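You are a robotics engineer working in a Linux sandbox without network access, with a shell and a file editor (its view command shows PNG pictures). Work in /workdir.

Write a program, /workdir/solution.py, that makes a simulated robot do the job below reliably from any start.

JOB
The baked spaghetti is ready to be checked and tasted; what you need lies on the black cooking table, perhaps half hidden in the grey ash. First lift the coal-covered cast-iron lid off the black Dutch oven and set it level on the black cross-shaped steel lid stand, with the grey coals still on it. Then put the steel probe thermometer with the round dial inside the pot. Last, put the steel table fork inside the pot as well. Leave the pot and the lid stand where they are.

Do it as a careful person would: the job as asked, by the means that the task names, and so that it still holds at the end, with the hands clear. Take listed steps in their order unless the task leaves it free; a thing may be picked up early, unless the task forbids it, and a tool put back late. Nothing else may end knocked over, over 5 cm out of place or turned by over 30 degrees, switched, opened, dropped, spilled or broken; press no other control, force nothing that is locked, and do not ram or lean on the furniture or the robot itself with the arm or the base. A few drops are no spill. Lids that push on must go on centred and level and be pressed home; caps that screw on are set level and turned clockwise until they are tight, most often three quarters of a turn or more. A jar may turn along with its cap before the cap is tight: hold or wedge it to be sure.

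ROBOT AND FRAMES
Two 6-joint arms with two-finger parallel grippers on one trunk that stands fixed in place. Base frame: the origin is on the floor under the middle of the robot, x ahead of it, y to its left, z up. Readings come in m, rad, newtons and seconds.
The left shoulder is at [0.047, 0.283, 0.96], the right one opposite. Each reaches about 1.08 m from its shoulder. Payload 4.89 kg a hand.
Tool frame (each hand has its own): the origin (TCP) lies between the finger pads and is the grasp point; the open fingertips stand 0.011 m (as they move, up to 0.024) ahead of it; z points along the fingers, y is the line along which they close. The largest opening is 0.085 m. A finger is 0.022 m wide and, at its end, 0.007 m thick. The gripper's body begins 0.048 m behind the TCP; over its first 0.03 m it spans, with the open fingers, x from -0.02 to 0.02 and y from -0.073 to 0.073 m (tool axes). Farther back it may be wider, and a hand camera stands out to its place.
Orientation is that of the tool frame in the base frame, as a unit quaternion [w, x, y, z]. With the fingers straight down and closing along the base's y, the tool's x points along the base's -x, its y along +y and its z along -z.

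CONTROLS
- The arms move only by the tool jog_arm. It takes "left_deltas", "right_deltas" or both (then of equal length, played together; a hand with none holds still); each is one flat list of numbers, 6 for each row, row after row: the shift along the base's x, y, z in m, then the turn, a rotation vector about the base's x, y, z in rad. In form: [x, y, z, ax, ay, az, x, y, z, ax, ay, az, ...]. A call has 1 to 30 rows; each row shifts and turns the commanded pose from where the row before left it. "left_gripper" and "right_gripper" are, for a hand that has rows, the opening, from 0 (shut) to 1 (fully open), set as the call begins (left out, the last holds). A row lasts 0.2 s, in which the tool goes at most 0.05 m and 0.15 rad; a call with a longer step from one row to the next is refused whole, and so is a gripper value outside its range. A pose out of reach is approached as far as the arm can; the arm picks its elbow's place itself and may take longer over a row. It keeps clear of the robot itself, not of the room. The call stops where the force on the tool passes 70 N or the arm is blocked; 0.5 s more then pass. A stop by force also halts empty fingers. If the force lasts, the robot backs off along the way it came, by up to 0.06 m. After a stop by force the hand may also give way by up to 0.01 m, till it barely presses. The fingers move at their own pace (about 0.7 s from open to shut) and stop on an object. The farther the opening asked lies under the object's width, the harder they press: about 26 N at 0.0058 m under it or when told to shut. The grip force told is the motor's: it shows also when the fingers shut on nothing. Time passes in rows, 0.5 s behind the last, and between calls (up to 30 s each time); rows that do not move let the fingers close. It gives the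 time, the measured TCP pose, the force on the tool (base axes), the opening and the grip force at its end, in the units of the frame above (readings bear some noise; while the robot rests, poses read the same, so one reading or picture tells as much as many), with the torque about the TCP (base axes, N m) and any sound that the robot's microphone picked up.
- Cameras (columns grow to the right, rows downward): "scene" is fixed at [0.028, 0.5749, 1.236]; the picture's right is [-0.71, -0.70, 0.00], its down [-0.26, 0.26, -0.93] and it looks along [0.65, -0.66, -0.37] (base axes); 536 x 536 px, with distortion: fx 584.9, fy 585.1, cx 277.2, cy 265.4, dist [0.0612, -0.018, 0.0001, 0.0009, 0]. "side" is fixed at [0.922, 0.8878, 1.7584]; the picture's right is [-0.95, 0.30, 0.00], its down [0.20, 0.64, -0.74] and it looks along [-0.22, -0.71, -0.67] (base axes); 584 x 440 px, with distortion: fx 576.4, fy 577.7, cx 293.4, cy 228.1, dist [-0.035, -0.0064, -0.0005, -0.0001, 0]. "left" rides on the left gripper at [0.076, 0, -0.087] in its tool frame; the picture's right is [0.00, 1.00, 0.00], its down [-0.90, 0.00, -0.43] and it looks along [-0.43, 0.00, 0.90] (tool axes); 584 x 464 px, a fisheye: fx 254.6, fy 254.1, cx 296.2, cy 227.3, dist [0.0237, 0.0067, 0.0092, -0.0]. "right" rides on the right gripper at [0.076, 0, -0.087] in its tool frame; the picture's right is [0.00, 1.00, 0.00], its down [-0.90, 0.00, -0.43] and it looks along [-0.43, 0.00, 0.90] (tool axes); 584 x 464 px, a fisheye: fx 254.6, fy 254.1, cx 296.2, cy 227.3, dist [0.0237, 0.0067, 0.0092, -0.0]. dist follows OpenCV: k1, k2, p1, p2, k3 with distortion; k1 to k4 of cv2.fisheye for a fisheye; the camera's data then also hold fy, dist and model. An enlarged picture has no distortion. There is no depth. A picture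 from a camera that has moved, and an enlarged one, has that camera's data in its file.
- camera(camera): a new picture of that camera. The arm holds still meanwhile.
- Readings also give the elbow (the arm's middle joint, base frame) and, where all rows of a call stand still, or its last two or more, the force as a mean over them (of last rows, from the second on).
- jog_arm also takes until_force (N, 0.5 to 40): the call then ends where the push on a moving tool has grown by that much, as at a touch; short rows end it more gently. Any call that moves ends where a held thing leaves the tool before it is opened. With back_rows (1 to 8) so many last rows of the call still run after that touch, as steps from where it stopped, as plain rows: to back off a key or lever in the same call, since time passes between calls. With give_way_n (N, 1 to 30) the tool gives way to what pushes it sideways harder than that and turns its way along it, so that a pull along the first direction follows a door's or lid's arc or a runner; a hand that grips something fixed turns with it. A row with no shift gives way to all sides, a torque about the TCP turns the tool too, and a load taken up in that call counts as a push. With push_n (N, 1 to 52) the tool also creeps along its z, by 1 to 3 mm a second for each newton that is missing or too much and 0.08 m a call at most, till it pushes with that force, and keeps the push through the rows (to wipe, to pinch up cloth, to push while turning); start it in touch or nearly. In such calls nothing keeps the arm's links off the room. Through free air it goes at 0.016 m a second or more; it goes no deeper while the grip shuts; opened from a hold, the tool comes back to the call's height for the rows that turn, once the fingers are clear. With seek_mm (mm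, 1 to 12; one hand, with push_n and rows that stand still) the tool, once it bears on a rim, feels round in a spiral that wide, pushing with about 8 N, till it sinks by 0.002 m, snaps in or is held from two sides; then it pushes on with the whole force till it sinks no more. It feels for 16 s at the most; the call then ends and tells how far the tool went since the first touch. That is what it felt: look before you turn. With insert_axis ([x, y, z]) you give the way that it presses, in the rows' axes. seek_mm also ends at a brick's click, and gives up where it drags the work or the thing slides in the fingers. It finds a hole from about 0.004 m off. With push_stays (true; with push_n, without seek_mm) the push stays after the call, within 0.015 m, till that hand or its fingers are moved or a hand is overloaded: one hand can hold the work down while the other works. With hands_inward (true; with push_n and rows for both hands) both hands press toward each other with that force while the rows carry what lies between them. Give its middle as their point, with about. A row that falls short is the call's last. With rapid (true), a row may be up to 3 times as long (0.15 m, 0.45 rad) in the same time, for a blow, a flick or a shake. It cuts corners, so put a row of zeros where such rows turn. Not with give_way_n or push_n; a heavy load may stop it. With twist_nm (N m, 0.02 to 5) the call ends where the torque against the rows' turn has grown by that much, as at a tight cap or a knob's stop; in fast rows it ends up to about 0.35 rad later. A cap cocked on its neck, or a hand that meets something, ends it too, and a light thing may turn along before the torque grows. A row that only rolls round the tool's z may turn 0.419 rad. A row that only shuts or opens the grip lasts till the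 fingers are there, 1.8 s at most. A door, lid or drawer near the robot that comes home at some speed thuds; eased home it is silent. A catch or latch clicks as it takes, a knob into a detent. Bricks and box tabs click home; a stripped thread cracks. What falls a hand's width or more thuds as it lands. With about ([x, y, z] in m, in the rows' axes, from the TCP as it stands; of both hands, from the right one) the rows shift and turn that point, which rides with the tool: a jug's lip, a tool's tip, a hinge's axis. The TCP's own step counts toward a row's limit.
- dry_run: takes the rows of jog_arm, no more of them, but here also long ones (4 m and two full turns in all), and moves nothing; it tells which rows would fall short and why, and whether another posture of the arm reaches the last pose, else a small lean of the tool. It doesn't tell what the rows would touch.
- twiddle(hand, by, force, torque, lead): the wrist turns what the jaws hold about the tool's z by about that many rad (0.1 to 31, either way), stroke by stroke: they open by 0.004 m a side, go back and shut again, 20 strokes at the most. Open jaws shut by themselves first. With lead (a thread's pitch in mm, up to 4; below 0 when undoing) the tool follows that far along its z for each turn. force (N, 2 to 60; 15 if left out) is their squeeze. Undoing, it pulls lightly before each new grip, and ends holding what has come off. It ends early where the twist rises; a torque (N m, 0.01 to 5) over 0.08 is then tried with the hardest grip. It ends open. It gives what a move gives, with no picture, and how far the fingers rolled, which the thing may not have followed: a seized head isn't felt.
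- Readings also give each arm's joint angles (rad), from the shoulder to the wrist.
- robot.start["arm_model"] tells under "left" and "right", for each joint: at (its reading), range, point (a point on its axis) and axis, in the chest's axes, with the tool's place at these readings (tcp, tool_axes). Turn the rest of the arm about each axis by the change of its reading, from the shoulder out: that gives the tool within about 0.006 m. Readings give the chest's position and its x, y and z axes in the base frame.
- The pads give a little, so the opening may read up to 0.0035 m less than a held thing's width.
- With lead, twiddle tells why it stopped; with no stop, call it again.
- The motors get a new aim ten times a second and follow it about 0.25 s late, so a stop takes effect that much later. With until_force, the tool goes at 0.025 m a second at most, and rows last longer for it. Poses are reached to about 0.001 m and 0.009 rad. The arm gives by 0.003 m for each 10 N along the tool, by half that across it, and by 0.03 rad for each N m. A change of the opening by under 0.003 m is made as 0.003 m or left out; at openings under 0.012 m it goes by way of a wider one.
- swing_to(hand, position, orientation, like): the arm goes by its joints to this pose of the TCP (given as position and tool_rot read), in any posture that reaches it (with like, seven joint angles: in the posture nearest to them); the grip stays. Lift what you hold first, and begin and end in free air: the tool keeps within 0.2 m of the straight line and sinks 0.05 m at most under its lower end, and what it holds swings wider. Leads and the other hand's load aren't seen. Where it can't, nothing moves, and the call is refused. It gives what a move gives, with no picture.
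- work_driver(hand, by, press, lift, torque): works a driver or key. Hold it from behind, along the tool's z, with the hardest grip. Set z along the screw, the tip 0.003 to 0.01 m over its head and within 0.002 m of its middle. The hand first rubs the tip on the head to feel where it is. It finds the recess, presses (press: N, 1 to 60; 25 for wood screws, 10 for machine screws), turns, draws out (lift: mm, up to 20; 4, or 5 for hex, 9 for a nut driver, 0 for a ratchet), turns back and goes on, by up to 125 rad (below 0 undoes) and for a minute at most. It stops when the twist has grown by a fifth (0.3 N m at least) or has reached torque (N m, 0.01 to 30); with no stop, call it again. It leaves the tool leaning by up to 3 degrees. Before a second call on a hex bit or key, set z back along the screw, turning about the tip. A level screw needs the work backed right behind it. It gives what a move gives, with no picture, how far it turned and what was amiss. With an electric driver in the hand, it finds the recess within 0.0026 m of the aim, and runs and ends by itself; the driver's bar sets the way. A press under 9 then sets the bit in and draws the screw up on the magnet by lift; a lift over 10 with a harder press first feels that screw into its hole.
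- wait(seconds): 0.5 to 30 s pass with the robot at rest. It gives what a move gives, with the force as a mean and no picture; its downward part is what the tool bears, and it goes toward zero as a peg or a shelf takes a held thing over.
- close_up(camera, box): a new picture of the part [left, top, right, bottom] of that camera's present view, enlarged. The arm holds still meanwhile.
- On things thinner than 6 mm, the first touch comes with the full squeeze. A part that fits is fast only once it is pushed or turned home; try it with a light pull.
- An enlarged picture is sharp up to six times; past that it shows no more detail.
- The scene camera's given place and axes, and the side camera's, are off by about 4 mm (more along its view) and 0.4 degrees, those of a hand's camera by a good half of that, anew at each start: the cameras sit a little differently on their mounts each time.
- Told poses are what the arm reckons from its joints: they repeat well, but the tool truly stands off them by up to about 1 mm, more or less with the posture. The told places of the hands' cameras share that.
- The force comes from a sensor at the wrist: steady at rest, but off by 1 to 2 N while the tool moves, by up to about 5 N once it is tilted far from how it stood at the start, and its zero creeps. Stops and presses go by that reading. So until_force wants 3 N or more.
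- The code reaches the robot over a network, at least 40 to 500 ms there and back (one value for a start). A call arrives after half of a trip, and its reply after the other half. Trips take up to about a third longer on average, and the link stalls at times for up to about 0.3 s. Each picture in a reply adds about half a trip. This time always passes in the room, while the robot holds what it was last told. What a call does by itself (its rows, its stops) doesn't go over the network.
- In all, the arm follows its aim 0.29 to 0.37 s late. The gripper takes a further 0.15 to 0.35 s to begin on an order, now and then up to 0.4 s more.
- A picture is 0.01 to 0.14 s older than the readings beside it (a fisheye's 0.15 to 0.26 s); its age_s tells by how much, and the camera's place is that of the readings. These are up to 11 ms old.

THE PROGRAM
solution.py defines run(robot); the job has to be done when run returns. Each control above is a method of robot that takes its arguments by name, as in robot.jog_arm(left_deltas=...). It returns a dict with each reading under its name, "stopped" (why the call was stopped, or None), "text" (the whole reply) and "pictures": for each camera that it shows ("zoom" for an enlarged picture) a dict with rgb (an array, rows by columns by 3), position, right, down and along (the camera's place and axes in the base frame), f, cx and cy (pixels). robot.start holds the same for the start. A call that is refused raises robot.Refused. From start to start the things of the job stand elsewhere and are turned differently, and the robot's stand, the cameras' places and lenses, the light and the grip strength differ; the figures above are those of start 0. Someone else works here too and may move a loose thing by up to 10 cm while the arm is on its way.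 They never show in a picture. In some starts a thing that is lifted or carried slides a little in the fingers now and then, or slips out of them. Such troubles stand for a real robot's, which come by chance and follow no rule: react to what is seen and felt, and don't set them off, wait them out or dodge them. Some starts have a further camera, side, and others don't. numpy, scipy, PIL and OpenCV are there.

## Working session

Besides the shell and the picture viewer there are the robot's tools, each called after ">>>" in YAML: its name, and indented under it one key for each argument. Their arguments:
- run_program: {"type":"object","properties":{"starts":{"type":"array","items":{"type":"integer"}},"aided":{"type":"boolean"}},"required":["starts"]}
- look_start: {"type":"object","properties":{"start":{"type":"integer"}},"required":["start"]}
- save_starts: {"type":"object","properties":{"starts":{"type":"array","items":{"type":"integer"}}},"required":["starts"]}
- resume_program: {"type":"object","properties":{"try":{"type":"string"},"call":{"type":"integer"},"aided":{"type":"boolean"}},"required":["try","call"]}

Start 0 reads:
time_s: 0.0
left_position: [0.5057, 0.242, 1.1497]
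left_tool_rot: [0.0, 0.0, 1.0, 0.0]
left_force: [0.0, 0.0, 0.0]
left_wrist_torque: [0.0, 0.0, 0.0]
left_finger_gap: 0.0851
left_grasp_force: 0.0
left_joint angles: [0.098, -0.073, 0.0, 1.623, 1.55, 1.571, 0.098]
left_elbow: [0.0289, 0.416, 1.384]
right_position: [0.5297, -0.1827, 1.1744]
right_tool_rot: [0.0, 0.0, 1.0, 0.0]
right_force: [0.0, 0.0, 0.0]
right_wrist_torque: [0.0, 0.0, 0.0]
right_finger_gap: 0.0851
right_grasp_force: 0.1
right_joint angles: [0.209, 0.042, 0.0, 1.447, 1.489, 1.571, 0.209]
right_elbow: [0.076, -0.409, 1.385]
chest position: [0.0001, -0.0, 0.9599]
chest axes: [[1.0, 0.0, 0.0], [0.0, 1.0, 0.0], [0.0, 0.0, 1.0]]
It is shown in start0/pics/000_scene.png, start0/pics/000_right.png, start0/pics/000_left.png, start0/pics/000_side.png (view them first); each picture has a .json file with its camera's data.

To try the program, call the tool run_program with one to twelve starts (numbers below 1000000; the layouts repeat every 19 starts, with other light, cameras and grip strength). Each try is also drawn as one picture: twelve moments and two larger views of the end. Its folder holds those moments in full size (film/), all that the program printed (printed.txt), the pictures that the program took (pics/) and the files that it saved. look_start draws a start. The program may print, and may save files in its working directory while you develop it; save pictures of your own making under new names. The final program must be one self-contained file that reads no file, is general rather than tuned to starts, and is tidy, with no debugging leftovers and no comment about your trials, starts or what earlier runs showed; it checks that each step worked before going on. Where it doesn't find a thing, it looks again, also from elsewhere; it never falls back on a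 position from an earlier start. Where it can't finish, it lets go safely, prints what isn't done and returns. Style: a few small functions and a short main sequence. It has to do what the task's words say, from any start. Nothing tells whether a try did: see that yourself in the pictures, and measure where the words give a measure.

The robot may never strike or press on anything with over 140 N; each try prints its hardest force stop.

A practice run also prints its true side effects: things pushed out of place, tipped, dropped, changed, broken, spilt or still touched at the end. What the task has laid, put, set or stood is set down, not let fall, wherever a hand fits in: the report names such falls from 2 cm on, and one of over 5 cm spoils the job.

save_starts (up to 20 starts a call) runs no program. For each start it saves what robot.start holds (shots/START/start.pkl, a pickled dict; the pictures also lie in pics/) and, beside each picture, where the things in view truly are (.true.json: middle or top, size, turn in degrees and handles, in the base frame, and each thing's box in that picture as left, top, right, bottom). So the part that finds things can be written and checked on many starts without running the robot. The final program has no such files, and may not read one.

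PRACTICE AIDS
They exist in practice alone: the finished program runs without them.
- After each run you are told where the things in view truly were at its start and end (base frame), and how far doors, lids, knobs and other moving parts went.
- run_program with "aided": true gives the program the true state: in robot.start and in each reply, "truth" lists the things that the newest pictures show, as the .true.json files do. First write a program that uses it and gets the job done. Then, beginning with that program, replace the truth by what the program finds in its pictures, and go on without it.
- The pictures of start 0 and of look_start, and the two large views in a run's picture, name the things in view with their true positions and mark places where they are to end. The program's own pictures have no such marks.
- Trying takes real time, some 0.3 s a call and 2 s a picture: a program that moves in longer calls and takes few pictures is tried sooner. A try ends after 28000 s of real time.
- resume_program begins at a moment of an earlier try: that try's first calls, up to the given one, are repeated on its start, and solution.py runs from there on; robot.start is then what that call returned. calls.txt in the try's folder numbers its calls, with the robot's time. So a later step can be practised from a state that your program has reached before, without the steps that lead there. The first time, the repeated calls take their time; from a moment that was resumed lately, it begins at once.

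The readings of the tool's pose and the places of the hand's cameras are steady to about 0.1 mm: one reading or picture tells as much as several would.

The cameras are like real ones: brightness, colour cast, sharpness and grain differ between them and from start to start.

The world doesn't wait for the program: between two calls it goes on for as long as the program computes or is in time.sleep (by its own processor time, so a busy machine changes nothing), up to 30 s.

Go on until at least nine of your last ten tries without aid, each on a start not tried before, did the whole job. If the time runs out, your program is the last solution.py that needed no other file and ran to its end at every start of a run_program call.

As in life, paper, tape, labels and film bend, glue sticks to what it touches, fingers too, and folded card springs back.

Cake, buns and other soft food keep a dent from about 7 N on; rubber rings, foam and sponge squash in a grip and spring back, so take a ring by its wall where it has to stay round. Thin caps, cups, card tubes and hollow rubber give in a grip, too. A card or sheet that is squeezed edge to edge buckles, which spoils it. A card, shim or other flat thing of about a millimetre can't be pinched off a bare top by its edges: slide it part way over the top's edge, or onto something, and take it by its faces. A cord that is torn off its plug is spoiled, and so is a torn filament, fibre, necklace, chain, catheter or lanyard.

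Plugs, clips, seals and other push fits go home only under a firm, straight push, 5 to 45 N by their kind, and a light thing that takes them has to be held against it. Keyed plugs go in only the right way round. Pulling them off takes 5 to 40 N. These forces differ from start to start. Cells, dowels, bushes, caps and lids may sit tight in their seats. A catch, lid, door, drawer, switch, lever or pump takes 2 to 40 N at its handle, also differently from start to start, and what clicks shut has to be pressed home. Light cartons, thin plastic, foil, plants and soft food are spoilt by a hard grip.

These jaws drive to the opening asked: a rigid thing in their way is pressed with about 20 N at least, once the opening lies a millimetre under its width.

```bash
cd /workdir; ls -laR . | head -50; cat start0/pics/*.json; nproc; free -g; python3 -c "import cv2, scipy, numpy; print(cv2.__version__, scipy.__version__, numpy.__version__)"; python3 --version; pip list 2>/dev/null
```

```text
.:
total 16
drwxr-xr-x  4 agent agent 4096 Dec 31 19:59 .
drwxr-xr-x 22 root  root  4096 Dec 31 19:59 ..
drwxr-xr-x  2 agent agent 4096 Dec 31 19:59 pics
drwxr-xr-x  3 agent agent 4096 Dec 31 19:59 start0

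./pics:
total 8
drwxr-xr-x 2 agent agent 4096 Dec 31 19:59 .
drwxr-xr-x 4 agent agent 4096 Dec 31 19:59 ..

./start0:
total 12
drwxr-xr-x 3 agent agent 4096 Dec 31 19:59 .
drwxr-xr-x 4 agent agent 4096 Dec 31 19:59 ..
drwxr-xr-x 2 agent agent 4096 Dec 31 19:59 pics

./start0/pics:
total 1720
drwxr-xr-x 2 agent agent   4096 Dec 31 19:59 .
drwxr-xr-x 3 agent agent   4096 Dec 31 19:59 ..
-rw-r--r-- 1 agent agent    268 Jan  1  1970 000_left.json
-rw-r--r-- 1 agent agent 385426 Jan  1  1970 000_left.png
-rw-r--r-- 1 agent agent    269 Jan  1  1970 000_right.json
-rw-r--r-- 1 agent agent 474081 Jan  1  1970 000_right.png
-rw-r--r-- 1 agent agent    273 Jan  1  1970 000_scene.json
-rw-r--r-- 1 agent agent 455311 Jan  1  1970 000_scene.png
-rw-r--r-- 1 agent agent    277 Jan  1  1970 000_side.json
-rw-r--r-- 1 agent agent 410438 Jan  1  1970 000_side.png
{"position": [0.4304, 0.2421, 1.2368], "right": [-0.0009, 1.0, 0.0005], "down": [0.9025, 0.0006, 0.4307], "along": [0.4307, 0.0008, -0.9025], "f": 254.6, "cx": 296.2, "cy": 227.3, "fy": 254.1, "dist": [0.0237, 0.0067, 0.0092, -0.0], "model": "fisheye", "age_s": 0.222}{"position": [0.4544, -0.1826, 1.2609], "right": [-0.0008, 1.0, 0.0014], "down": [0.9024, 0.0002, 0.4308], "along": [0.4308, 0.0016, -0.9024], "f": 254.6, "cx": 296.2, "cy": 227.3, "fy": 254.1, "dist": [0.0237, 0.0067, 0.0092, -0.0], "model": "fisheye", "age_s": 0.238}{"position": [0.028, 0.5749, 1.236], "right": [-0.712, -0.7022, 0.0], "down": [-0.2568, 0.2604, -0.9307], "along": [0.6536, -0.6626, -0.3657], "f": 584.9, "cx": 277.2, "cy": 265.4, "fy": 585.1, "dist": [0.0612, -0.018, 0.0001, 0.0009, 0], "model": "radial", "age_s": 0.077}{"position": [0.922, 0.8878, 1.7584], "right": [-0.9544, 0.2986, 0.0], "down": [0.2002, 0.6399, -0.7419], "along": [-0.2216, -0.7081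, -0.6705], "f": 576.4, "cx": 293.4, "cy": 228.1, "fy": 577.7, "dist": [-0.035, -0.0064, -0.0005, -0.0001, 0], "model": "radial", "age_s": 0.096}2
               total        used        free      shared  buff/cache   available
Mem:               3           0           3           0           0           3
Swap:              0           0           0
4.12.0 1.16.1 2.3.5
Python 3.13.15
```

View /workdir/start0/pics/000_scene.png

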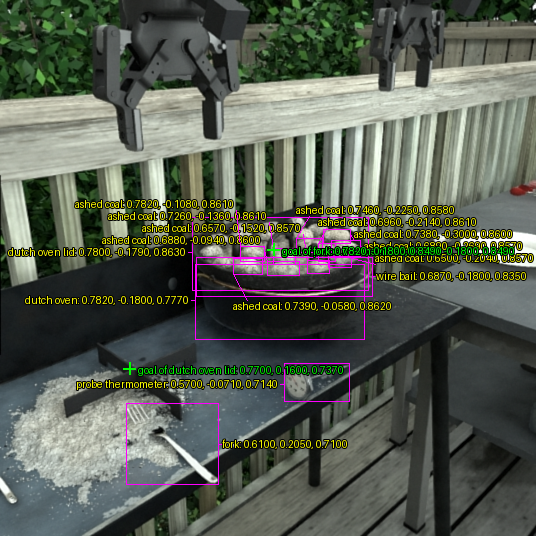

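View /workdir/start0/pics/000_right.png

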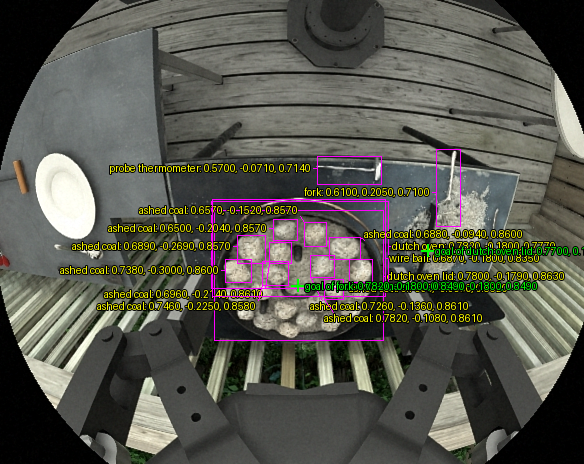

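View /workdir/start0/pics/000_left.png

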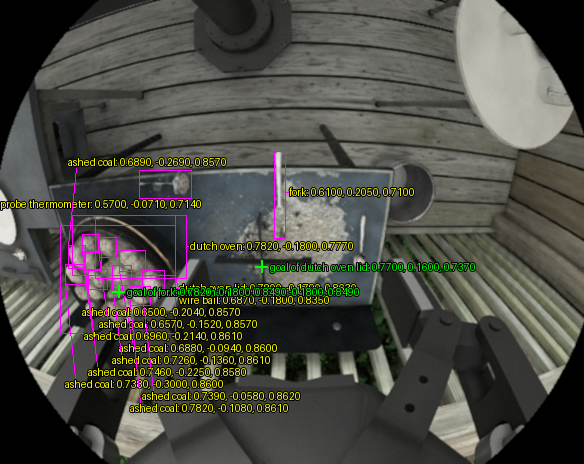

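View /workdir/start0/pics/000_side.png

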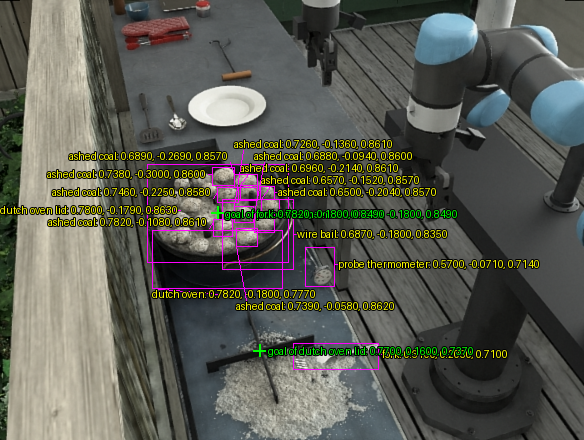

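>>> save_starts:
  starts: [0,1,2,3,4,5,6,7,8,9,10,11,12,13,14,15,16,17,18]

```text
shots/0: start.pkl, pics/000_scene.true.json, pics/000_right.true.json, pics/000_left.true.json, pics/000_side.true.json
shots/1: start.pkl, pics/000_scene.true.json, pics/000_right.true.json, pics/000_left.true.json, pics/000_side.true.json
shots/2: start.pkl, pics/000_scene.true.json, pics/000_right.true.json, pics/000_left.true.json, pics/000_side.true.json
shots/3: start.pkl, pics/000_scene.true.json, pics/000_right.true.json, pics/000_left.true.json, pics/000_side.true.json
shots/4: start.pkl, pics/000_scene.true.json, pics/000_right.true.json, pics/000_left.true.json, pics/000_side.true.json
shots/5: start.pkl, pics/000_scene.true.json, pics/000_right.true.json, pics/000_left.true.json, pics/000_side.true.json
shots/6: start.pkl, pics/000_scene.true.json, pics/000_right.true.json, pics/000_left.true.json, pics/000_side.true.json
shots/7: start.pkl, pics/000_scene.true.json, pics/000_right.true.json, pics/000_left.true.json, pics/000_side.true.json
shots/8: start.pkl, pics/000_scene.true.json, pics/000_right.true.json, pics/000_left.true.json, pics/000_side.true.json
shots/9: start.pkl, pics/000_scene.true.json, pics/000_right.true.json, pics/000_left.true.json, pics/000_side.true.json
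shots/10: start.pkl, pics/000_scene.true.json, pics/000_right.true.json, pics/000_left.true.json, pics/000_side.true.json
shots/11: start.pkl, pics/000_scene.true.json, pics/000_right.true.json, pics/000_left.true.json, pics/000_side.true.json
shots/12: start.pkl, pics/000_scene.true.json, pics/000_right.true.json, pics/000_left.true.json, pics/000_side.true.json
shots/13: start.pkl, pics/000_scene.true.json, pics/000_right.true.json, pics/000_left.true.json, pics/000_side.true.json
shots/14: start.pkl, pics/000_scene.true.json, pics/000_right.true.json, pics/000_left.true.json, pics/000_side.true.json
shots/15: start.pkl, pics/000_scene.true.json, pics/000_right.true.json, pics/000_left.true.json, pics/000_side.true.json
shots/16: start.pkl, pics/000_scene.true.json, pics/000_right.true.json, pics/000_left.true.json, pics/000_side.true.json
shots/17: start.pkl, pics/000_scene.true.json, pics/000_right.true.json, pics/000_left.true.json, pics/000_side.true.json
shots/18: start.pkl, pics/000_scene.true.json, pics/000_right.true.json, pics/000_left.true.json, pics/000_side.true.json
```

```bash
cd /workdir; ls shots/0 shots/0/pics; cat shots/0/pics/000_scene.true.json; echo; python3 -c "
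import pickle, numpy as np
s=pickle.load(open('shots/0/start.pkl','rb'))
for k,v in s.items():
    if k=='pictures':
        for c,p in v.items(): print(c,{a:(b if a!='rgb' else b.shape) for a,b in p.items()})
    else: print(k,repr(v))
"
```

```text
shots/0:
pics
start.pkl

shots/0/pics:
000_left.json
000_left.png
000_left.true.json
000_right.json
000_right.png
000_right.true.json
000_scene.json
000_scene.png
000_scene.true.json
000_side.json
000_side.png
000_side.true.json
{"time_s": 0.0, "things": [{"name": "dutch oven lid", "centre": [0.78, -0.179, 0.863], "size": [0.337, 0.337, 0.06], "yaw": 91.0, "tilt": 0, "foot_top_z": [0.833, 0.893], "handles": [[0.78, -0.179, 0.887]], "box": [192, 217, 368, 290]}, {"name": "lid stand top", "top": [0.77, 0.16, 0.737], "size": [0.17, 0.17], "yaw": -135.0}, {"name": "probe thermometer", "centre": [0.57, -0.071, 0.714], "size": [0.138, 0.06, 0.052], "yaw": -90.0, "tilt": 11, "foot_top_z": [0.676, 0.753], "handles": [[0.57, -0.008, 0.726]], "box": [284, 363, 349, 401]}, {"name": "dutch oven", "centre": [0.782, -0.18, 0.777], "size": [0.38, 0.326, 0.153], "yaw": 91.0, "tilt": 0, "foot_top_z": [0.7, 0.853], "handles": [[0.774, -0.002, 0.835], [0.782, -0.358, 0.835]], "box": [195, 264, 364, 339]}, {"name": "fork", "centre": [0.61, 0.205, 0.71], "size": [0.195, 0.025, 0.022], "yaw": 0.0, "tilt": 1, "foot_top_z": [0.698, 0.722], "handles": [[0.583, 0.205, 0.706]], "box": [126, 403, 218, 484]}, {"name": "ashed coal", "centre": [0.65, -0.204, 0.857], "size": [0.042, 0.036, 0.023], "yaw": -106.0, "tilt": 0, "foot_top_z": [0.846, 0.869], "box": [328, 254, 351, 267]}, {"name": "ashed coal", "centre": [0.657, -0.152, 0.857], "size": [0.045, 0.039, 0.022], "yaw": 153.0, "tilt": 0, "foot_top_z": [0.846, 0.868], "box": [307, 260, 329, 273]}, {"name":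 "ashed coal", "centre": [0.696, -0.214, 0.861], "size": [0.042, 0.04, 0.03], "yaw": -76.0, "tilt": 0, "foot_top_z": [0.846, 0.876], "box": [318, 243, 335, 261]}, {"name": "ashed coal", "centre": [0.688, -0.094, 0.86], "size": [0.058, 0.042, 0.027], "yaw": -92.0, "tilt": 0, "foot_top_z": [0.846, 0.873], "box": [267, 261, 299, 275]}, {"name": "ashed coal", "centre": [0.689, -0.269, 0.857], "size": [0.056, 0.052, 0.021], "yaw": 163.0, "tilt": 0, "foot_top_z": [0.846, 0.867], "box": [331, 240, 360, 256]}, {"name": "wire bail", "centre": [0.687, -0.18, 0.835], "handles": [[0.603, -0.178, 0.831]], "moves": "turns", "axis": [-0.02, 1.0, 0.0], "pivot": [0.774, -0.18, 0.844], "now": -0.0, "shut_open": [0.0, 90.0], "box": [196, 257, 372, 296]}, {"name": "ashed coal", "centre": [0.726, -0.136, 0.861], "size": [0.051, 0.039, 0.03], "yaw": -54.0, "tilt": 0, "foot_top_z": [0.846, 0.876], "box": [273, 248, 295, 264]}, {"name": "ashed coal", "centre": [0.746, -0.225, 0.858], "size": [0.05, 0.04, 0.024], "yaw": 38.0, "tilt": 0, "foot_top_z": [0.846, 0.87], "box": [296, 238, 322, 252]}, {"name": "ashed coal", "centre": [0.738, -0.3, 0.86], "size": [0.053, 0.046, 0.027], "yaw": -164.0, "tilt": 0, "foot_top_z": [0.846, 0.874], "box": [323, 229, 350, 243]}, {"name": "ashed coal", "centre": [0.739, -0.058, 0.862], "size": [0.049, 0.046, 0.032], "yaw": -12.0, "tilt": 0, "foot_top_z": [0.846, 0.878], "box": [233, 258, 262, 274]}, {"name": "ashed coal", "centre": [0.782, -0.108, 0.861], "size": [0.045, 0.036, 0.029], "yaw": -165.0, "tilt": 0, "foot_top_z": [0.846, 0.875], "box": [240, 246, 264, 261]}]}
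stopped None
text 'time_s: 0.0\nleft_position: [0.5057, 0.242, 1.1497]\nleft_tool_rot: [0.0, 0.0, 1.0, 0.0]\nleft_force: [0.0, 0.0, 0.0]\nleft_wrist_torque: [0.0, 0.0, 0.0]\nleft_finger_gap: 0.0851\nleft_grasp_force: 0.0\nleft_joint angles: [0.098, -0.073, 0.0, 1.623, 1.55, 1.571, 0.098]\nleft_elbow: [0.0289, 0.416, 1.384]\nright_position: [0.5297, -0.1827, 1.1744]\nright_tool_rot: [0.0, 0.0, 1.0, 0.0]\nright_force: [0.0, 0.0, 0.0]\nright_wrist_torque: [0.0, 0.0, 0.0]\nright_finger_gap: 0.0851\nright_grasp_force: 0.1\nright_joint angles: [0.209, 0.042, 0.0, 1.447, 1.489, 1.571, 0.209]\nright_elbow: [0.076, -0.409, 1.385]\nchest position: [0.0001, -0.0, 0.9599]\nchest axes: [[1.0, 0.0, 0.0], [0.0, 1.0, 0.0], [0.0, 0.0, 1.0]]'
time_s 0.0
left_position [0.5057, 0.242, 1.1497]
left_tool_rot [0.0, 0.0, 1.0, 0.0]
left_force [0.0, 0.0, 0.0]
left_wrist_torque [0.0, 0.0, 0.0]
left_finger_gap 0.0851
left_grasp_force 0.0
left_joint angles [0.098, -0.073, 0.0, 1.623, 1.55, 1.571, 0.098]
left_elbow [0.0289, 0.416, 1.384]
right_position [0.5297, -0.1827, 1.1744]
right_tool_rot [0.0, 0.0, 1.0, 0.0]
right_force [0.0, 0.0, 0.0]
right_wrist_torque [0.0, 0.0, 0.0]
right_finger_gap 0.0851
right_grasp_force 0.1
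right_joint angles [0.209, 0.042, 0.0, 1.447, 1.489, 1.571, 0.209]
right_elbow [0.076, -0.409, 1.385]
chest position [0.0001, -0.0, 0.9599]
chest axes [[1.0, 0.0, 0.0], [0.0, 1.0, 0.0], [0.0, 0.0, 1.0]]
scene {'position': array([0.028 , 0.5749, 1.236 ]), 'right': array([-0.712 , -0.7022,  0.    ]), 'down': array([-0.2568,  0.2604, -0.9307]), 'along': array([ 0.6536, -0.6626, -0.3657]), 'f': 584.9, 'cx': 277.2, 'cy': 265.4, 'fy': 585.1, 'dist': array([ 0.0612, -0.018 ,  0.0001,  0.0009,  0.    ]), 'model': 'radial', 'age_s': 0.077, 'rgb': (536, 536, 3)}
right {'position': array([ 0.4544, -0.1826,  1.2609]), 'right': array([-8.0e-04,  1.0e+00,  1.4e-03]), 'down': array([9.024e-01, 2.000e-04, 4.308e-01]), 'along': array([ 0.4308,  0.0016, -0.9024]), 'f': 254.6, 'cx': 296.2, 'cy': 227.3, 'fy': 254.1, 'dist': array([ 0.0237,  0.0067,  0.0092, -0.    ]), 'model': 'fisheye', 'age_s': 0.238, 'rgb': (464, 584, 3)}
left {'position': array([0.4304, 0.2421, 1.2368]), 'right': array([-9.e-04,  1.e+00,  5.e-04]), 'down': array([9.025e-01, 6.000e-04, 4.307e-01]), 'along': array([ 4.307e-01,  8.000e-04, -9.025e-01]), 'f': 254.6, 'cx': 296.2, 'cy': 227.3, 'fy': 254.1, 'dist': array([ 0.0237,  0.0067,  0.0092, -0.    ]), 'model': 'fisheye', 'age_s': 0.222, 'rgb': (464, 584, 3)}
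side {'position': array([0.922 , 0.8878, 1.7584]), 'right': array([-0.9544,  0.2986,  0.    ]), 'down': array([ 0.2002,  0.6399, -0.7419]), 'along': array([-0.2216, -0.7081, -0.6705]), 'f': 576.4, 'cx': 293.4, 'cy': 228.1, 'fy': 577.7, 'dist': array([-0.035 , -0.0064, -0.0005, -0.0001,  0.    ]), 'model': 'radial', 'age_s': 0.096, 'rgb': (440, 584, 3)}
arm_model {'left': {'at': [0.09704, -0.07295, 0.0, 1.62351, 1.5502, 1.57027, 0.09721], 'range': [[-2.96706, 2.96706], [-1.65806, 1.95477], [0.0, 0.0], [0.03491, 2.86234], [-1.15192, 4.76475], [-2.96706, 2.96706], [-3.05433, 3.05433]], 'point': [[0.06, 0.42, 0.0], [0.0466, 0.2826, 0.0], [0.0466, 0.2826, 0.0], [0.0285, 0.416, 0.4239], [0.4186, 0.3781, 0.4318], [0.4063, 0.2517, 0.4318], [0.5058, 0.2419, 0.3317]], 'axis': [[0.0, 0.0, -1.0], [0.0968, 0.9953, 0.0], [0.0, 0.0, 0.0], [0.0968, 0.9953, 0.0], [-0.0968, -0.9953, 0.0], [0.9953, -0.0968, -0.0004], [0.0005, 0.0005, 1.0]], 'slides': [False, False, False, False, False, False, False], 'tcp': [0.5057, 0.2419, 0.1897], 'tool_axes': [[-1.0, -0.0002, 0.0005], [-0.0002, 1.0, -0.0005], [-0.0005, -0.0005, -1.0]]}, 'right': {'at': [0.20979, 0.04276, 0.0, 1.44635, 1.48877, 1.5701, 0.20961], 'range': [[-2.96706, 2.96706], [-1.65806, 1.95477], [0.0, 0.0], [0.03491, 2.86234], [-1.15192, 4.76475], [-2.96706, 2.96706], [-3.05433, 3.05433]], 'point': [[0.06, -0.42, 0.0], [0.0313, -0.285, 0.0], [0.0313, -0.285, 0.0], [0.0763, -0.4094, 0.4246], [0.4584, -0.328, 0.4566], [0.432, -0.2038, 0.4566], [0.5298, -0.1829, 0.3566]], 'axis': [[0.0, 0.0, 1.0], [-0.2082, 0.9781, 0.0], [0.0, 0.0, 0.0], [-0.2082, 0.9781, 0.0], [0.2082, -0.9781, 0.0], [-0.9781, -0.2082, 0.0004], [-0.0005, 0.0006, -1.0]], 'slides': [False, False, False, False, False, False, False], 'tcp': [0.5297, -0.1828, 0.2145], 'tool_axes':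 [[-1.0, -0.0002, 0.0005], [-0.0002, 1.0, 0.0006], [-0.0005, 0.0006, -1.0]]}}
```

```bash
cd /workdir; cat > summ.py <<'E'
import json,glob,pickle,sys
for s in (map(int,sys.argv[1:]) if len(sys.argv)>1 else range(19)):
    th={}
    for f in glob.glob(f'shots/{s}/pics/*.true.json'):
        for t in json.load(open(f))['things']:
            if t['name']!='ashed coal': th[t['name']]=t
    st=pickle.load(open(f'shots/{s}/start.pkl','rb'))
    print('==',s,list(st['pictures']),st['left_position'],st['right_position'], st['pictures']['scene']['position'])
    for n in sorted(th):
        t=th[n]; print('   ',n,{k:v for k,v in t.items() if k not in('name','box','moves','shut_open')})
E
python3 summ.py
```

```text
== 0 ['scene', 'right', 'left', 'side'] [0.5057, 0.242, 1.1497] [0.5297, -0.1827, 1.1744] [0.028  0.5749 1.236 ]
    dutch oven {'centre': [0.782, -0.18, 0.777], 'size': [0.38, 0.326, 0.153], 'yaw': 91.0, 'tilt': 0, 'foot_top_z': [0.7, 0.853], 'handles': [[0.774, -0.002, 0.835], [0.782, -0.358, 0.835]]}
    dutch oven lid {'centre': [0.78, -0.179, 0.863], 'size': [0.337, 0.337, 0.06], 'yaw': 91.0, 'tilt': 0, 'foot_top_z': [0.833, 0.893], 'handles': [[0.78, -0.179, 0.887]]}
    fork {'centre': [0.61, 0.205, 0.71], 'size': [0.195, 0.025, 0.022], 'yaw': 0.0, 'tilt': 1, 'foot_top_z': [0.698, 0.722], 'handles': [[0.583, 0.205, 0.706]]}
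    lid stand top {'top': [0.77, 0.16, 0.737], 'size': [0.17, 0.17], 'yaw': -135.0}
    probe thermometer {'centre': [0.57, -0.071, 0.714], 'size': [0.138, 0.06, 0.052], 'yaw': -90.0, 'tilt': 11, 'foot_top_z': [0.676, 0.753], 'handles': [[0.57, -0.008, 0.726]]}
    wire bail {'centre': [0.687, -0.18, 0.835], 'handles': [[0.603, -0.178, 0.831]], 'axis': [-0.02, 1.0, 0.0], 'pivot': [0.774, -0.18, 0.844], 'now': -0.0}
== 1 ['scene', 'right', 'left', 'side'] [0.6089, 0.3005, 1.156] [0.5273, -0.1901, 1.1809] [0.2516 0.8622 1.1242]
    dutch oven {'centre': [0.65, -0.234, 0.777], 'size': [0.38, 0.326, 0.153], 'yaw': -177.0, 'tilt': 0, 'foot_top_z': [0.7, 0.853], 'handles': [[0.472, -0.247, 0.835], [0.828, -0.229, 0.835]]}
    dutch oven lid {'centre': [0.649, -0.236, 0.863], 'size': [0.337, 0.337, 0.06], 'yaw': -177.0, 'tilt': 0, 'foot_top_z': [0.833, 0.893], 'handles': [[0.649, -0.236, 0.887]]}
    fork {'centre': [0.561, 0.305, 0.71], 'size': [0.195, 0.025, 0.022], 'yaw': 0.0, 'tilt': 1, 'foot_top_z': [0.698, 0.722], 'handles': [[0.533, 0.305, 0.706]]}
    lid stand top {'top': [0.72, 0.26, 0.737], 'size': [0.17, 0.17], 'yaw': -135.0}
    probe thermometer {'centre': [0.52, 0.029, 0.714], 'size': [0.138, 0.06, 0.052], 'yaw': -90.0, 'tilt': 11, 'foot_top_z': [0.676, 0.753], 'handles': [[0.52, 0.092, 0.726]]}
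== 2 ['scene', 'right', 'left', 'side'] [0.5324, 0.1747, 1.1624] [0.5444, -0.2676, 1.1366] [0.6884 0.7677 1.4178]
    dutch oven {'centre': [0.832, -0.271, 0.777], 'size': [0.38, 0.326, 0.153], 'yaw': 180.0, 'tilt': 0, 'foot_top_z': [0.7, 0.853], 'handles': [[0.654, -0.275, 0.835], [1.01, -0.276, 0.835]]}
    dutch oven lid {'centre': [0.831, -0.273, 0.863], 'size': [0.337, 0.337, 0.06], 'yaw': 180.0, 'tilt': 0, 'foot_top_z': [0.833, 0.893], 'handles': [[0.831, -0.273, 0.887]]}
    fork {'centre': [0.71, 0.255, 0.71], 'size': [0.195, 0.025, 0.022], 'yaw': 0.0, 'tilt': 1, 'foot_top_z': [0.698, 0.722], 'handles': [[0.683, 0.255, 0.706]]}
    lid stand top {'top': [0.87, 0.21, 0.737], 'size': [0.17, 0.17], 'yaw': -135.0}
    probe thermometer {'centre': [0.67, -0.021, 0.714], 'size': [0.138, 0.06, 0.052], 'yaw': -90.0, 'tilt': 11, 'foot_top_z': [0.676, 0.753], 'handles': [[0.67, 0.042, 0.726]]}
== 3 ['scene', 'right', 'left', 'side'] [0.5394, 0.1541, 1.1529] [0.6031, -0.3531, 1.0958] [0.8703 0.6333 1.4332]
    dutch oven {'centre': [0.737, -0.305, 0.777], 'size': [0.38, 0.326, 0.153], 'yaw': 94.0, 'tilt': 0, 'foot_top_z': [0.7, 0.853], 'handles': [[0.719, -0.128, 0.835], [0.746, -0.483, 0.835]]}
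    dutch oven lid {'centre': [0.737, -0.304, 0.865], 'size': [0.337, 0.337, 0.06], 'yaw': 94.0, 'tilt': 1, 'foot_top_z': [0.833, 0.897], 'handles': [[0.736, -0.304, 0.889]]}
    fork {'centre': [0.56, 0.155, 0.71], 'size': [0.195, 0.025, 0.022], 'yaw': 0.0, 'tilt': 1, 'foot_top_z': [0.698, 0.722], 'handles': [[0.533, 0.155, 0.706]]}
    lid stand top {'top': [0.72, 0.11, 0.737], 'size': [0.17, 0.17], 'yaw': -135.0}
    probe thermometer {'centre': [0.52, -0.121, 0.714], 'size': [0.138, 0.06, 0.052], 'yaw': -90.0, 'tilt': 11, 'foot_top_z': [0.676, 0.753], 'handles': [[0.52, -0.058, 0.726]]}
    wire bail {'centre': [0.642, -0.31, 0.835], 'handles': [[0.558, -0.312, 0.831]], 'axis': [-0.08, 1.0, 0.0], 'pivot': [0.729, -0.306, 0.844], 'now': -0.0}
== 4 ['scene', 'right', 'left', 'side'] [0.5277, 0.19, 1.1297] [0.4849, -0.2812, 1.1922] [ 0.2086 -0.8612  1.2909]
    dutch oven {'centre': [0.887, -0.324, 0.777], 'size': [0.38, 0.326, 0.153], 'yaw': 93.0, 'tilt': 0, 'foot_top_z': [0.7, 0.853], 'handles': [[0.873, -0.147, 0.835], [0.893, -0.502, 0.835]]}
    dutch oven lid {'centre': [0.886, -0.323, 0.865], 'size': [0.337, 0.337, 0.06], 'yaw': 93.0, 'tilt': 1, 'foot_top_z': [0.833, 0.897], 'handles': [[0.886, -0.323, 0.889]]}
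    fork {'centre': [0.71, 0.205, 0.71], 'size': [0.195, 0.025, 0.022], 'yaw': 0.0, 'tilt': 1, 'foot_top_z': [0.698, 0.722], 'handles': [[0.683, 0.205, 0.706]]}
    lid stand top {'top': [0.87, 0.16, 0.737], 'size': [0.17, 0.17], 'yaw': -135.0}
    probe thermometer {'centre': [0.67, -0.071, 0.714], 'size': [0.138, 0.06, 0.052], 'yaw': -90.0, 'tilt': 11, 'foot_top_z': [0.676, 0.753], 'handles': [[0.67, -0.008, 0.726]]}
== 5 ['scene', 'right', 'left', 'side'] [0.5628, 0.1924, 1.1739] [0.4966, -0.2601, 1.1845] [0.8266 0.7871 1.3316]
    dutch oven {'centre': [0.747, -0.275, 0.777], 'size': [0.38, 0.326, 0.153], 'yaw': 2.0, 'tilt': 0, 'foot_top_z': [0.7, 0.853], 'handles': [[0.925, -0.265, 0.835], [0.569, -0.278, 0.835]]}
    dutch oven lid {'centre': [0.748, -0.274, 0.863], 'size': [0.337, 0.337, 0.06], 'yaw': 2.0, 'tilt': 0, 'foot_top_z': [0.833, 0.893], 'handles': [[0.748, -0.274, 0.887]]}
    fork {'centre': [0.66, 0.255, 0.71], 'size': [0.195, 0.025, 0.022], 'yaw': 0.0, 'tilt': 1, 'foot_top_z': [0.698, 0.722], 'handles': [[0.633, 0.255, 0.706]]}
    lid stand top {'top': [0.82, 0.21, 0.737], 'size': [0.17, 0.17], 'yaw': -135.0}
    probe thermometer {'centre': [0.62, -0.021, 0.714], 'size': [0.138, 0.06, 0.052], 'yaw': -90.0, 'tilt': 11, 'foot_top_z': [0.676, 0.753], 'handles': [[0.62, 0.042, 0.726]]}
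== 6 ['scene', 'right', 'left', 'side'] [0.5391, 0.1535, 1.1218] [0.5071, -0.2377, 1.1429] [1.0135 1.0769 1.3691]
    dutch oven {'centre': [0.821, -0.369, 0.777], 'size': [0.38, 0.326, 0.153], 'yaw': -180.0, 'tilt': 0, 'foot_top_z': [0.7, 0.853], 'handles': [[0.643, -0.374, 0.835], [0.999, -0.373, 0.835]]}
    dutch oven lid {'centre': [0.82, -0.371, 0.863], 'size': [0.337, 0.337, 0.06], 'yaw': -180.0, 'tilt': 0, 'foot_top_z': [0.833, 0.893], 'handles': [[0.82, -0.371, 0.887]]}
    fork {'centre': [0.71, 0.205, 0.71], 'size': [0.195, 0.025, 0.022], 'yaw': 0.0, 'tilt': 1, 'foot_top_z': [0.698, 0.722], 'handles': [[0.683, 0.205, 0.706]]}
    lid stand top {'top': [0.87, 0.16, 0.737], 'size': [0.17, 0.17], 'yaw': -135.0}
    probe thermometer {'centre': [0.67, -0.071, 0.714], 'size': [0.138, 0.06, 0.052], 'yaw': -90.0, 'tilt': 11, 'foot_top_z': [0.676, 0.753], 'handles': [[0.67, -0.008, 0.726]]}
== 7 ['scene', 'right', 'left', 'side'] [0.5286, 0.1866, 1.1258] [0.5126, -0.2268, 1.1837] [0.1333 0.6481 1.1085]
    dutch oven {'centre': [0.755, -0.356, 0.777], 'size': [0.38, 0.326, 0.153], 'yaw': -92.0, 'tilt': 0, 'foot_top_z': [0.7, 0.853], 'handles': [[0.754, -0.534, 0.835], [0.764, -0.178, 0.835]]}
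    dutch oven lid {'centre': [0.756, -0.357, 0.863], 'size': [0.337, 0.337, 0.06], 'yaw': -92.0, 'tilt': 0, 'foot_top_z': [0.833, 0.893], 'handles': [[0.756, -0.357, 0.887]]}
    fork {'centre': [0.66, 0.205, 0.71], 'size': [0.195, 0.025, 0.022], 'yaw': 0.0, 'tilt': 1, 'foot_top_z': [0.698, 0.722], 'handles': [[0.633, 0.205, 0.706]]}
    lid stand top {'top': [0.82, 0.16, 0.737], 'size': [0.17, 0.17], 'yaw': -135.0}
    probe thermometer {'centre': [0.62, -0.071, 0.714], 'size': [0.138, 0.06, 0.052], 'yaw': -90.0, 'tilt': 11, 'foot_top_z': [0.676, 0.753], 'handles': [[0.62, -0.008, 0.726]]}
== 8 ['scene', 'right', 'left', 'side'] [0.4711, 0.0536, 1.1737] [0.5628, -0.4408, 1.1027] [1.1255 0.6384 1.1907]
    dutch oven {'centre': [0.887, -0.441, 0.777], 'size': [0.38, 0.326, 0.153], 'yaw': -10.0, 'tilt': 0, 'foot_top_z': [0.7, 0.853], 'handles': [[1.063, -0.467, 0.835], [0.712, -0.407, 0.835]]}
    dutch oven lid {'centre': [0.888, -0.44, 0.863], 'size': [0.337, 0.337, 0.06], 'yaw': -10.0, 'tilt': 0, 'foot_top_z': [0.833, 0.893], 'handles': [[0.888, -0.44, 0.887]]}
    fork {'centre': [0.76, 0.105, 0.71], 'size': [0.195, 0.025, 0.022], 'yaw': 0.0, 'tilt': 1, 'foot_top_z': [0.698, 0.722], 'handles': [[0.733, 0.105, 0.706]]}
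    lid stand top {'top': [0.93, -0.059, 0.737], 'size': [0.17, 0.17], 'yaw': -38.0}
    probe thermometer {'centre': [0.72, -0.171, 0.714], 'size': [0.138, 0.06, 0.052], 'yaw': -90.0, 'tilt': 11, 'foot_top_z': [0.676, 0.753], 'handles': [[0.72, -0.108, 0.726]]}
== 9 ['scene', 'right', 'left', 'side'] [0.5403, 0.1496, 1.1509] [0.6423, -0.4535, 1.0927] [0.3845 0.6212 1.2103]
    dutch oven {'centre': [0.933, -0.405, 0.777], 'size': [0.38, 0.326, 0.153], 'yaw': -89.0, 'tilt': 0, 'foot_top_z': [0.7, 0.853], 'handles': [[0.941, -0.582, 0.835], [0.934, -0.227, 0.835]]}
    dutch oven lid {'centre': [0.933, -0.405, 0.863], 'size': [0.337, 0.337, 0.06], 'yaw': -89.0, 'tilt': 0, 'foot_top_z': [0.833, 0.893], 'handles': [[0.933, -0.405, 0.887]]}
    fork {'centre': [0.76, 0.105, 0.71], 'size': [0.195, 0.025, 0.022], 'yaw': 0.0, 'tilt': 1, 'foot_top_z': [0.698, 0.722], 'handles': [[0.733, 0.105, 0.706]]}
    lid stand top {'top': [0.92, 0.06, 0.737], 'size': [0.17, 0.17], 'yaw': -135.0}
    probe thermometer {'centre': [0.72, -0.171, 0.714], 'size': [0.138, 0.06, 0.052], 'yaw': -90.0, 'tilt': 11, 'foot_top_z': [0.676, 0.753], 'handles': [[0.72, -0.108, 0.726]]}
== 10 ['scene', 'right', 'left', 'side'] [0.5937, 0.3993, 1.1069] [0.4055, -0.5785, 1.0861] [1.0048 0.8979 1.2677]
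    dutch oven {'centre': [0.937, -0.087, 0.777], 'size': [0.38, 0.326, 0.153], 'yaw': -90.0, 'tilt': 0, 'foot_top_z': [0.7, 0.853], 'handles': [[0.941, -0.265, 0.835], [0.94, 0.091, 0.835]]}
    dutch oven lid {'centre': [0.939, -0.088, 0.868], 'size': [0.337, 0.337, 0.06], 'yaw': -90.0, 'tilt': 2, 'foot_top_z': [0.833, 0.903], 'handles': [[0.938, -0.088, 0.892]]}
    fork {'centre': [0.761, 0.305, 0.71], 'size': [0.195, 0.025, 0.022], 'yaw': 0.0, 'tilt': 1, 'foot_top_z': [0.698, 0.722], 'handles': [[0.733, 0.305, 0.706]]}
    lid stand top {'top': [0.92, 0.26, 0.737], 'size': [0.17, 0.17], 'yaw': -135.0}
    probe thermometer {'centre': [0.72, 0.029, 0.714], 'size': [0.138, 0.06, 0.052], 'yaw': -90.0, 'tilt': 11, 'foot_top_z': [0.676, 0.753], 'handles': [[0.72, 0.092, 0.726]]}
== 11 ['scene', 'right', 'left', 'side'] [0.5967, 0.1387, 1.1096] [0.5151, -0.3051, 1.1798] [ 0.1536 -0.8887  1.2363]
    dutch oven {'centre': [0.755, -0.324, 0.777], 'size': [0.38, 0.326, 0.153], 'yaw': -3.0, 'tilt': 0, 'foot_top_z': [0.7, 0.853], 'handles': [[0.933, -0.328, 0.835], [0.577, -0.312, 0.835]]}
    dutch oven lid {'centre': [0.756, -0.323, 0.863], 'size': [0.337, 0.337, 0.06], 'yaw': -3.0, 'tilt': 0, 'foot_top_z': [0.833, 0.893], 'handles': [[0.756, -0.323, 0.887]]}
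    fork {'centre': [0.61, 0.205, 0.71], 'size': [0.195, 0.025, 0.022], 'yaw': 0.0, 'tilt': 1, 'foot_top_z': [0.698, 0.722], 'handles': [[0.583, 0.205, 0.706]]}
    lid stand top {'top': [0.77, 0.16, 0.737], 'size': [0.17, 0.17], 'yaw': -135.0}
    probe thermometer {'centre': [0.57, -0.071, 0.714], 'size': [0.138, 0.06, 0.052], 'yaw': -90.0, 'tilt': 11, 'foot_top_z': [0.676, 0.753], 'handles': [[0.57, -0.008, 0.726]]}
== 12 ['scene', 'right', 'left', 'side'] [0.5464, 0.1227, 1.1261] [0.5142, -0.2232, 1.1885] [0.7261 0.7926 1.1474]
    dutch oven {'centre': [0.796, -0.365, 0.777], 'size': [0.38, 0.326, 0.153], 'yaw': 89.0, 'tilt': 0, 'foot_top_z': [0.7, 0.853], 'handles': [[0.795, -0.187, 0.835], [0.789, -0.543, 0.835]]}
    dutch oven lid {'centre': [0.794, -0.364, 0.863], 'size': [0.337, 0.337, 0.06], 'yaw': 89.0, 'tilt': 0, 'foot_top_z': [0.833, 0.893], 'handles': [[0.794, -0.364, 0.887]]}
    fork {'centre': [0.71, 0.205, 0.71], 'size': [0.195, 0.025, 0.022], 'yaw': 0.0, 'tilt': 1, 'foot_top_z': [0.698, 0.722], 'handles': [[0.683, 0.205, 0.706]]}
    lid stand top {'top': [0.87, 0.16, 0.737], 'size': [0.17, 0.17], 'yaw': -135.0}
    probe thermometer {'centre': [0.67, -0.071, 0.714], 'size': [0.138, 0.06, 0.052], 'yaw': -90.0, 'tilt': 11, 'foot_top_z': [0.676, 0.753], 'handles': [[0.67, -0.008, 0.726]]}
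    wire bail {'centre': [0.701, -0.361, 0.835], 'handles': [[0.617, -0.356, 0.831]], 'axis': [0.02, 1.0, 0.0], 'pivot': [0.788, -0.365, 0.844], 'now': -0.0}
== 13 ['scene', 'right', 'left', 'side'] [0.5951, 0.2662, 1.1691] [0.5895, -0.2342, 1.13] [1.02   0.6579 1.3393]
    dutch oven {'centre': [0.657, -0.311, 0.777], 'size': [0.38, 0.326, 0.153], 'yaw': -88.0, 'tilt': 0, 'foot_top_z': [0.7, 0.853], 'handles': [[0.667, -0.489, 0.835], [0.654, -0.133, 0.835]]}
    dutch oven lid {'centre': [0.658, -0.312, 0.863], 'size': [0.337, 0.337, 0.06], 'yaw': -88.0, 'tilt': 0, 'foot_top_z': [0.833, 0.893], 'handles': [[0.658, -0.312, 0.887]]}
    fork {'centre': [0.56, 0.255, 0.71], 'size': [0.195, 0.025, 0.022], 'yaw': 0.0, 'tilt': 1, 'foot_top_z': [0.698, 0.722], 'handles': [[0.533, 0.255, 0.706]]}
    lid stand top {'top': [0.72, 0.21, 0.737], 'size': [0.17, 0.17], 'yaw': -135.0}
    probe thermometer {'centre': [0.52, -0.021, 0.714], 'size': [0.138, 0.06, 0.052], 'yaw': -90.0, 'tilt': 11, 'foot_top_z': [0.676, 0.753], 'handles': [[0.52, 0.042, 0.726]]}
== 14 ['scene', 'right', 'left', 'side'] [0.5354, 0.1658, 1.158] [0.5514, -0.2739, 1.1504] [0.7721 0.7175 1.4265]
    dutch oven {'centre': [0.78, -0.247, 0.777], 'size': [0.38, 0.326, 0.153], 'yaw': 90.0, 'tilt': 0, 'foot_top_z': [0.7, 0.853], 'handles': [[0.775, -0.069, 0.835], [0.777, -0.425, 0.835]]}
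    dutch oven lid {'centre': [0.778, -0.246, 0.863], 'size': [0.337, 0.337, 0.06], 'yaw': 90.0, 'tilt': 0, 'foot_top_z': [0.833, 0.893], 'handles': [[0.778, -0.246, 0.887]]}
    fork {'centre': [0.61, 0.205, 0.71], 'size': [0.195, 0.025, 0.022], 'yaw': 0.0, 'tilt': 1, 'foot_top_z': [0.698, 0.722], 'handles': [[0.583, 0.205, 0.706]]}
    lid stand top {'top': [0.77, 0.16, 0.737], 'size': [0.17, 0.17], 'yaw': -135.0}
    probe thermometer {'centre': [0.57, -0.071, 0.714], 'size': [0.138, 0.06, 0.052], 'yaw': -90.0, 'tilt': 11, 'foot_top_z': [0.676, 0.753], 'handles': [[0.57, -0.008, 0.726]]}
    wire bail {'centre': [0.685, -0.245, 0.835], 'handles': [[0.601, -0.241, 0.831]], 'axis': [-0.01, 1.0, 0.0], 'pivot': [0.772, -0.247, 0.844], 'now': -0.0}
== 15 ['scene', 'right', 'left', 'side'] [0.5534, 0.0877, 1.0891] [0.5701, -0.4443, 1.0896] [0.1998 0.619  1.3518]
    dutch oven {'centre': [0.663, -0.399, 0.777], 'size': [0.38, 0.326, 0.153], 'yaw': -167.0, 'tilt': 0, 'foot_top_z': [0.7, 0.853], 'handles': [[0.49, -0.443, 0.835], [0.837, -0.363, 0.835]]}
    dutch oven lid {'centre': [0.663, -0.401, 0.863], 'size': [0.337, 0.337, 0.06], 'yaw': -167.0, 'tilt': 0, 'foot_top_z': [0.833, 0.893], 'handles': [[0.663, -0.401, 0.887]]}
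    fork {'centre': [0.56, 0.155, 0.71], 'size': [0.195, 0.025, 0.022], 'yaw': 0.0, 'tilt': 1, 'foot_top_z': [0.698, 0.722], 'handles': [[0.533, 0.155, 0.706]]}
    lid stand top {'top': [0.72, 0.11, 0.737], 'size': [0.17, 0.17], 'yaw': -135.0}
    probe thermometer {'centre': [0.52, -0.121, 0.714], 'size': [0.138, 0.06, 0.052], 'yaw': -90.0, 'tilt': 11, 'foot_top_z': [0.676, 0.753], 'handles': [[0.52, -0.058, 0.726]]}
== 16 ['scene', 'right', 'left', 'side'] [0.5313, 0.1787, 1.1329] [0.5181, -0.38, 1.0973] [0.8773 0.7178 1.2735]
    dutch oven {'centre': [0.794, -0.399, 0.777], 'size': [0.38, 0.326, 0.153], 'yaw': 175.0, 'tilt': 0, 'foot_top_z': [0.7, 0.853], 'handles': [[0.616, -0.388, 0.835], [0.971, -0.418, 0.835]]}
    dutch oven lid {'centre': [0.793, -0.401, 0.863], 'size': [0.337, 0.337, 0.06], 'yaw': 175.0, 'tilt': 0, 'foot_top_z': [0.833, 0.893], 'handles': [[0.793, -0.401, 0.887]]}
    fork {'centre': [0.66, 0.155, 0.71], 'size': [0.195, 0.025, 0.022], 'yaw': 0.0, 'tilt': 1, 'foot_top_z': [0.698, 0.722], 'handles': [[0.633, 0.155, 0.706]]}
    lid stand top {'top': [0.82, 0.11, 0.737], 'size': [0.17, 0.17], 'yaw': -135.0}
    probe thermometer {'centre': [0.62, -0.121, 0.714], 'size': [0.138, 0.06, 0.052], 'yaw': -90.0, 'tilt': 11, 'foot_top_z': [0.676, 0.753], 'handles': [[0.62, -0.058, 0.726]]}
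    wire bail {'centre': [0.784, -0.494, 0.835], 'handles': [[0.772, -0.577, 0.831]], 'axis': [-1.0, 0.08, 0.0], 'pivot': [0.793, -0.407, 0.844], 'now': -0.0}
== 17 ['scene', 'right', 'left', 'side'] [0.5316, 0.1776, 1.1442] [0.5215, -0.2058, 1.1329] [-0.0572  0.6062  1.2106]
    dutch oven {'centre': [0.686, -0.323, 0.777], 'size': [0.38, 0.326, 0.153], 'yaw': 175.0, 'tilt': 0, 'foot_top_z': [0.7, 0.853], 'handles': [[0.508, -0.31, 0.835], [0.863, -0.344, 0.835]]}
    dutch oven lid {'centre': [0.685, -0.325, 0.863], 'size': [0.337, 0.337, 0.06], 'yaw': 175.0, 'tilt': 0, 'foot_top_z': [0.833, 0.893], 'handles': [[0.685, -0.325, 0.887]]}
    fork {'centre': [0.56, 0.255, 0.71], 'size': [0.195, 0.025, 0.022], 'yaw': 0.0, 'tilt': 1, 'foot_top_z': [0.698, 0.722], 'handles': [[0.533, 0.255, 0.706]]}
    lid stand top {'top': [0.72, 0.21, 0.737], 'size': [0.17, 0.17], 'yaw': -135.0}
    probe thermometer {'centre': [0.52, -0.021, 0.714], 'size': [0.138, 0.06, 0.052], 'yaw': -90.0, 'tilt': 11, 'foot_top_z': [0.676, 0.753], 'handles': [[0.52, 0.042, 0.726]]}
== 18 ['scene', 'right', 'left', 'side'] [0.5373, 0.1594, 1.1004] [0.5533, -0.2426, 1.1114] [ 0.1405 -0.8596  1.265 ]
    dutch oven {'centre': [0.726, -0.323, 0.777], 'size': [0.38, 0.326, 0.153], 'yaw': 179.0, 'tilt': 0, 'foot_top_z': [0.7, 0.853], 'handles': [[0.548, -0.326, 0.835], [0.904, -0.329, 0.835]]}
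    dutch oven lid {'centre': [0.725, -0.325, 0.863], 'size': [0.337, 0.337, 0.06], 'yaw': 179.0, 'tilt': 0, 'foot_top_z': [0.833, 0.893], 'handles': [[0.725, -0.325, 0.887]]}
    fork {'centre': [0.61, 0.255, 0.71], 'size': [0.195, 0.025, 0.022], 'yaw': 0.0, 'tilt': 1, 'foot_top_z': [0.698, 0.722], 'handles': [[0.583, 0.255, 0.706]]}
    lid stand top {'top': [0.77, 0.21, 0.737], 'size': [0.17, 0.17], 'yaw': -135.0}
    probe thermometer {'centre': [0.57, -0.021, 0.714], 'size': [0.138, 0.06, 0.052], 'yaw': -90.0, 'tilt': 11, 'foot_top_z': [0.676, 0.753], 'handles': [[0.57, 0.042, 0.726]]}
```

```bash
cd /workdir; cat > mont.py <<'E'
import sys,cv2,numpy as np
def mont(ims,cols,out,scale=1.0):
    h=max(i.shape[0] for i in ims); w=max(i.shape[1] for i in ims)
    rows=(len(ims)+cols-1)//cols
    M=np.zeros((rows*h,cols*w,3),np.uint8)
    for k,i in enumerate(ims):
        if i.ndim==2: i=cv2.cvtColor(i,cv2.COLOR_GRAY2BGR)
        M[k//cols*h:k//cols*h+i.shape[0],k%cols*w:k%cols*w+i.shape[1]]=i
    if scale!=1: M=cv2.resize(M,None,fx=scale,fy=scale,interpolation=cv2.INTER_AREA if scale<1 else cv2.INTER_CUBIC)
    cv2.imwrite(out,M)
if __name__=='__main__':
    mont([cv2.imread(f) for f in sys.argv[4:]],int(sys.argv[2]),sys.argv[1],float(sys.argv[3]))
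E
mkdir -p v; python3 mont.py v/a.png 2 1.4 shots/0/pics/000_{scene,side,left,right}.png; python3 mont.py v/b.png 3 1 shots/{1,2,3,4,5,6,7,8,9}/pics/000_scene.png
```

```text
(no output)
```

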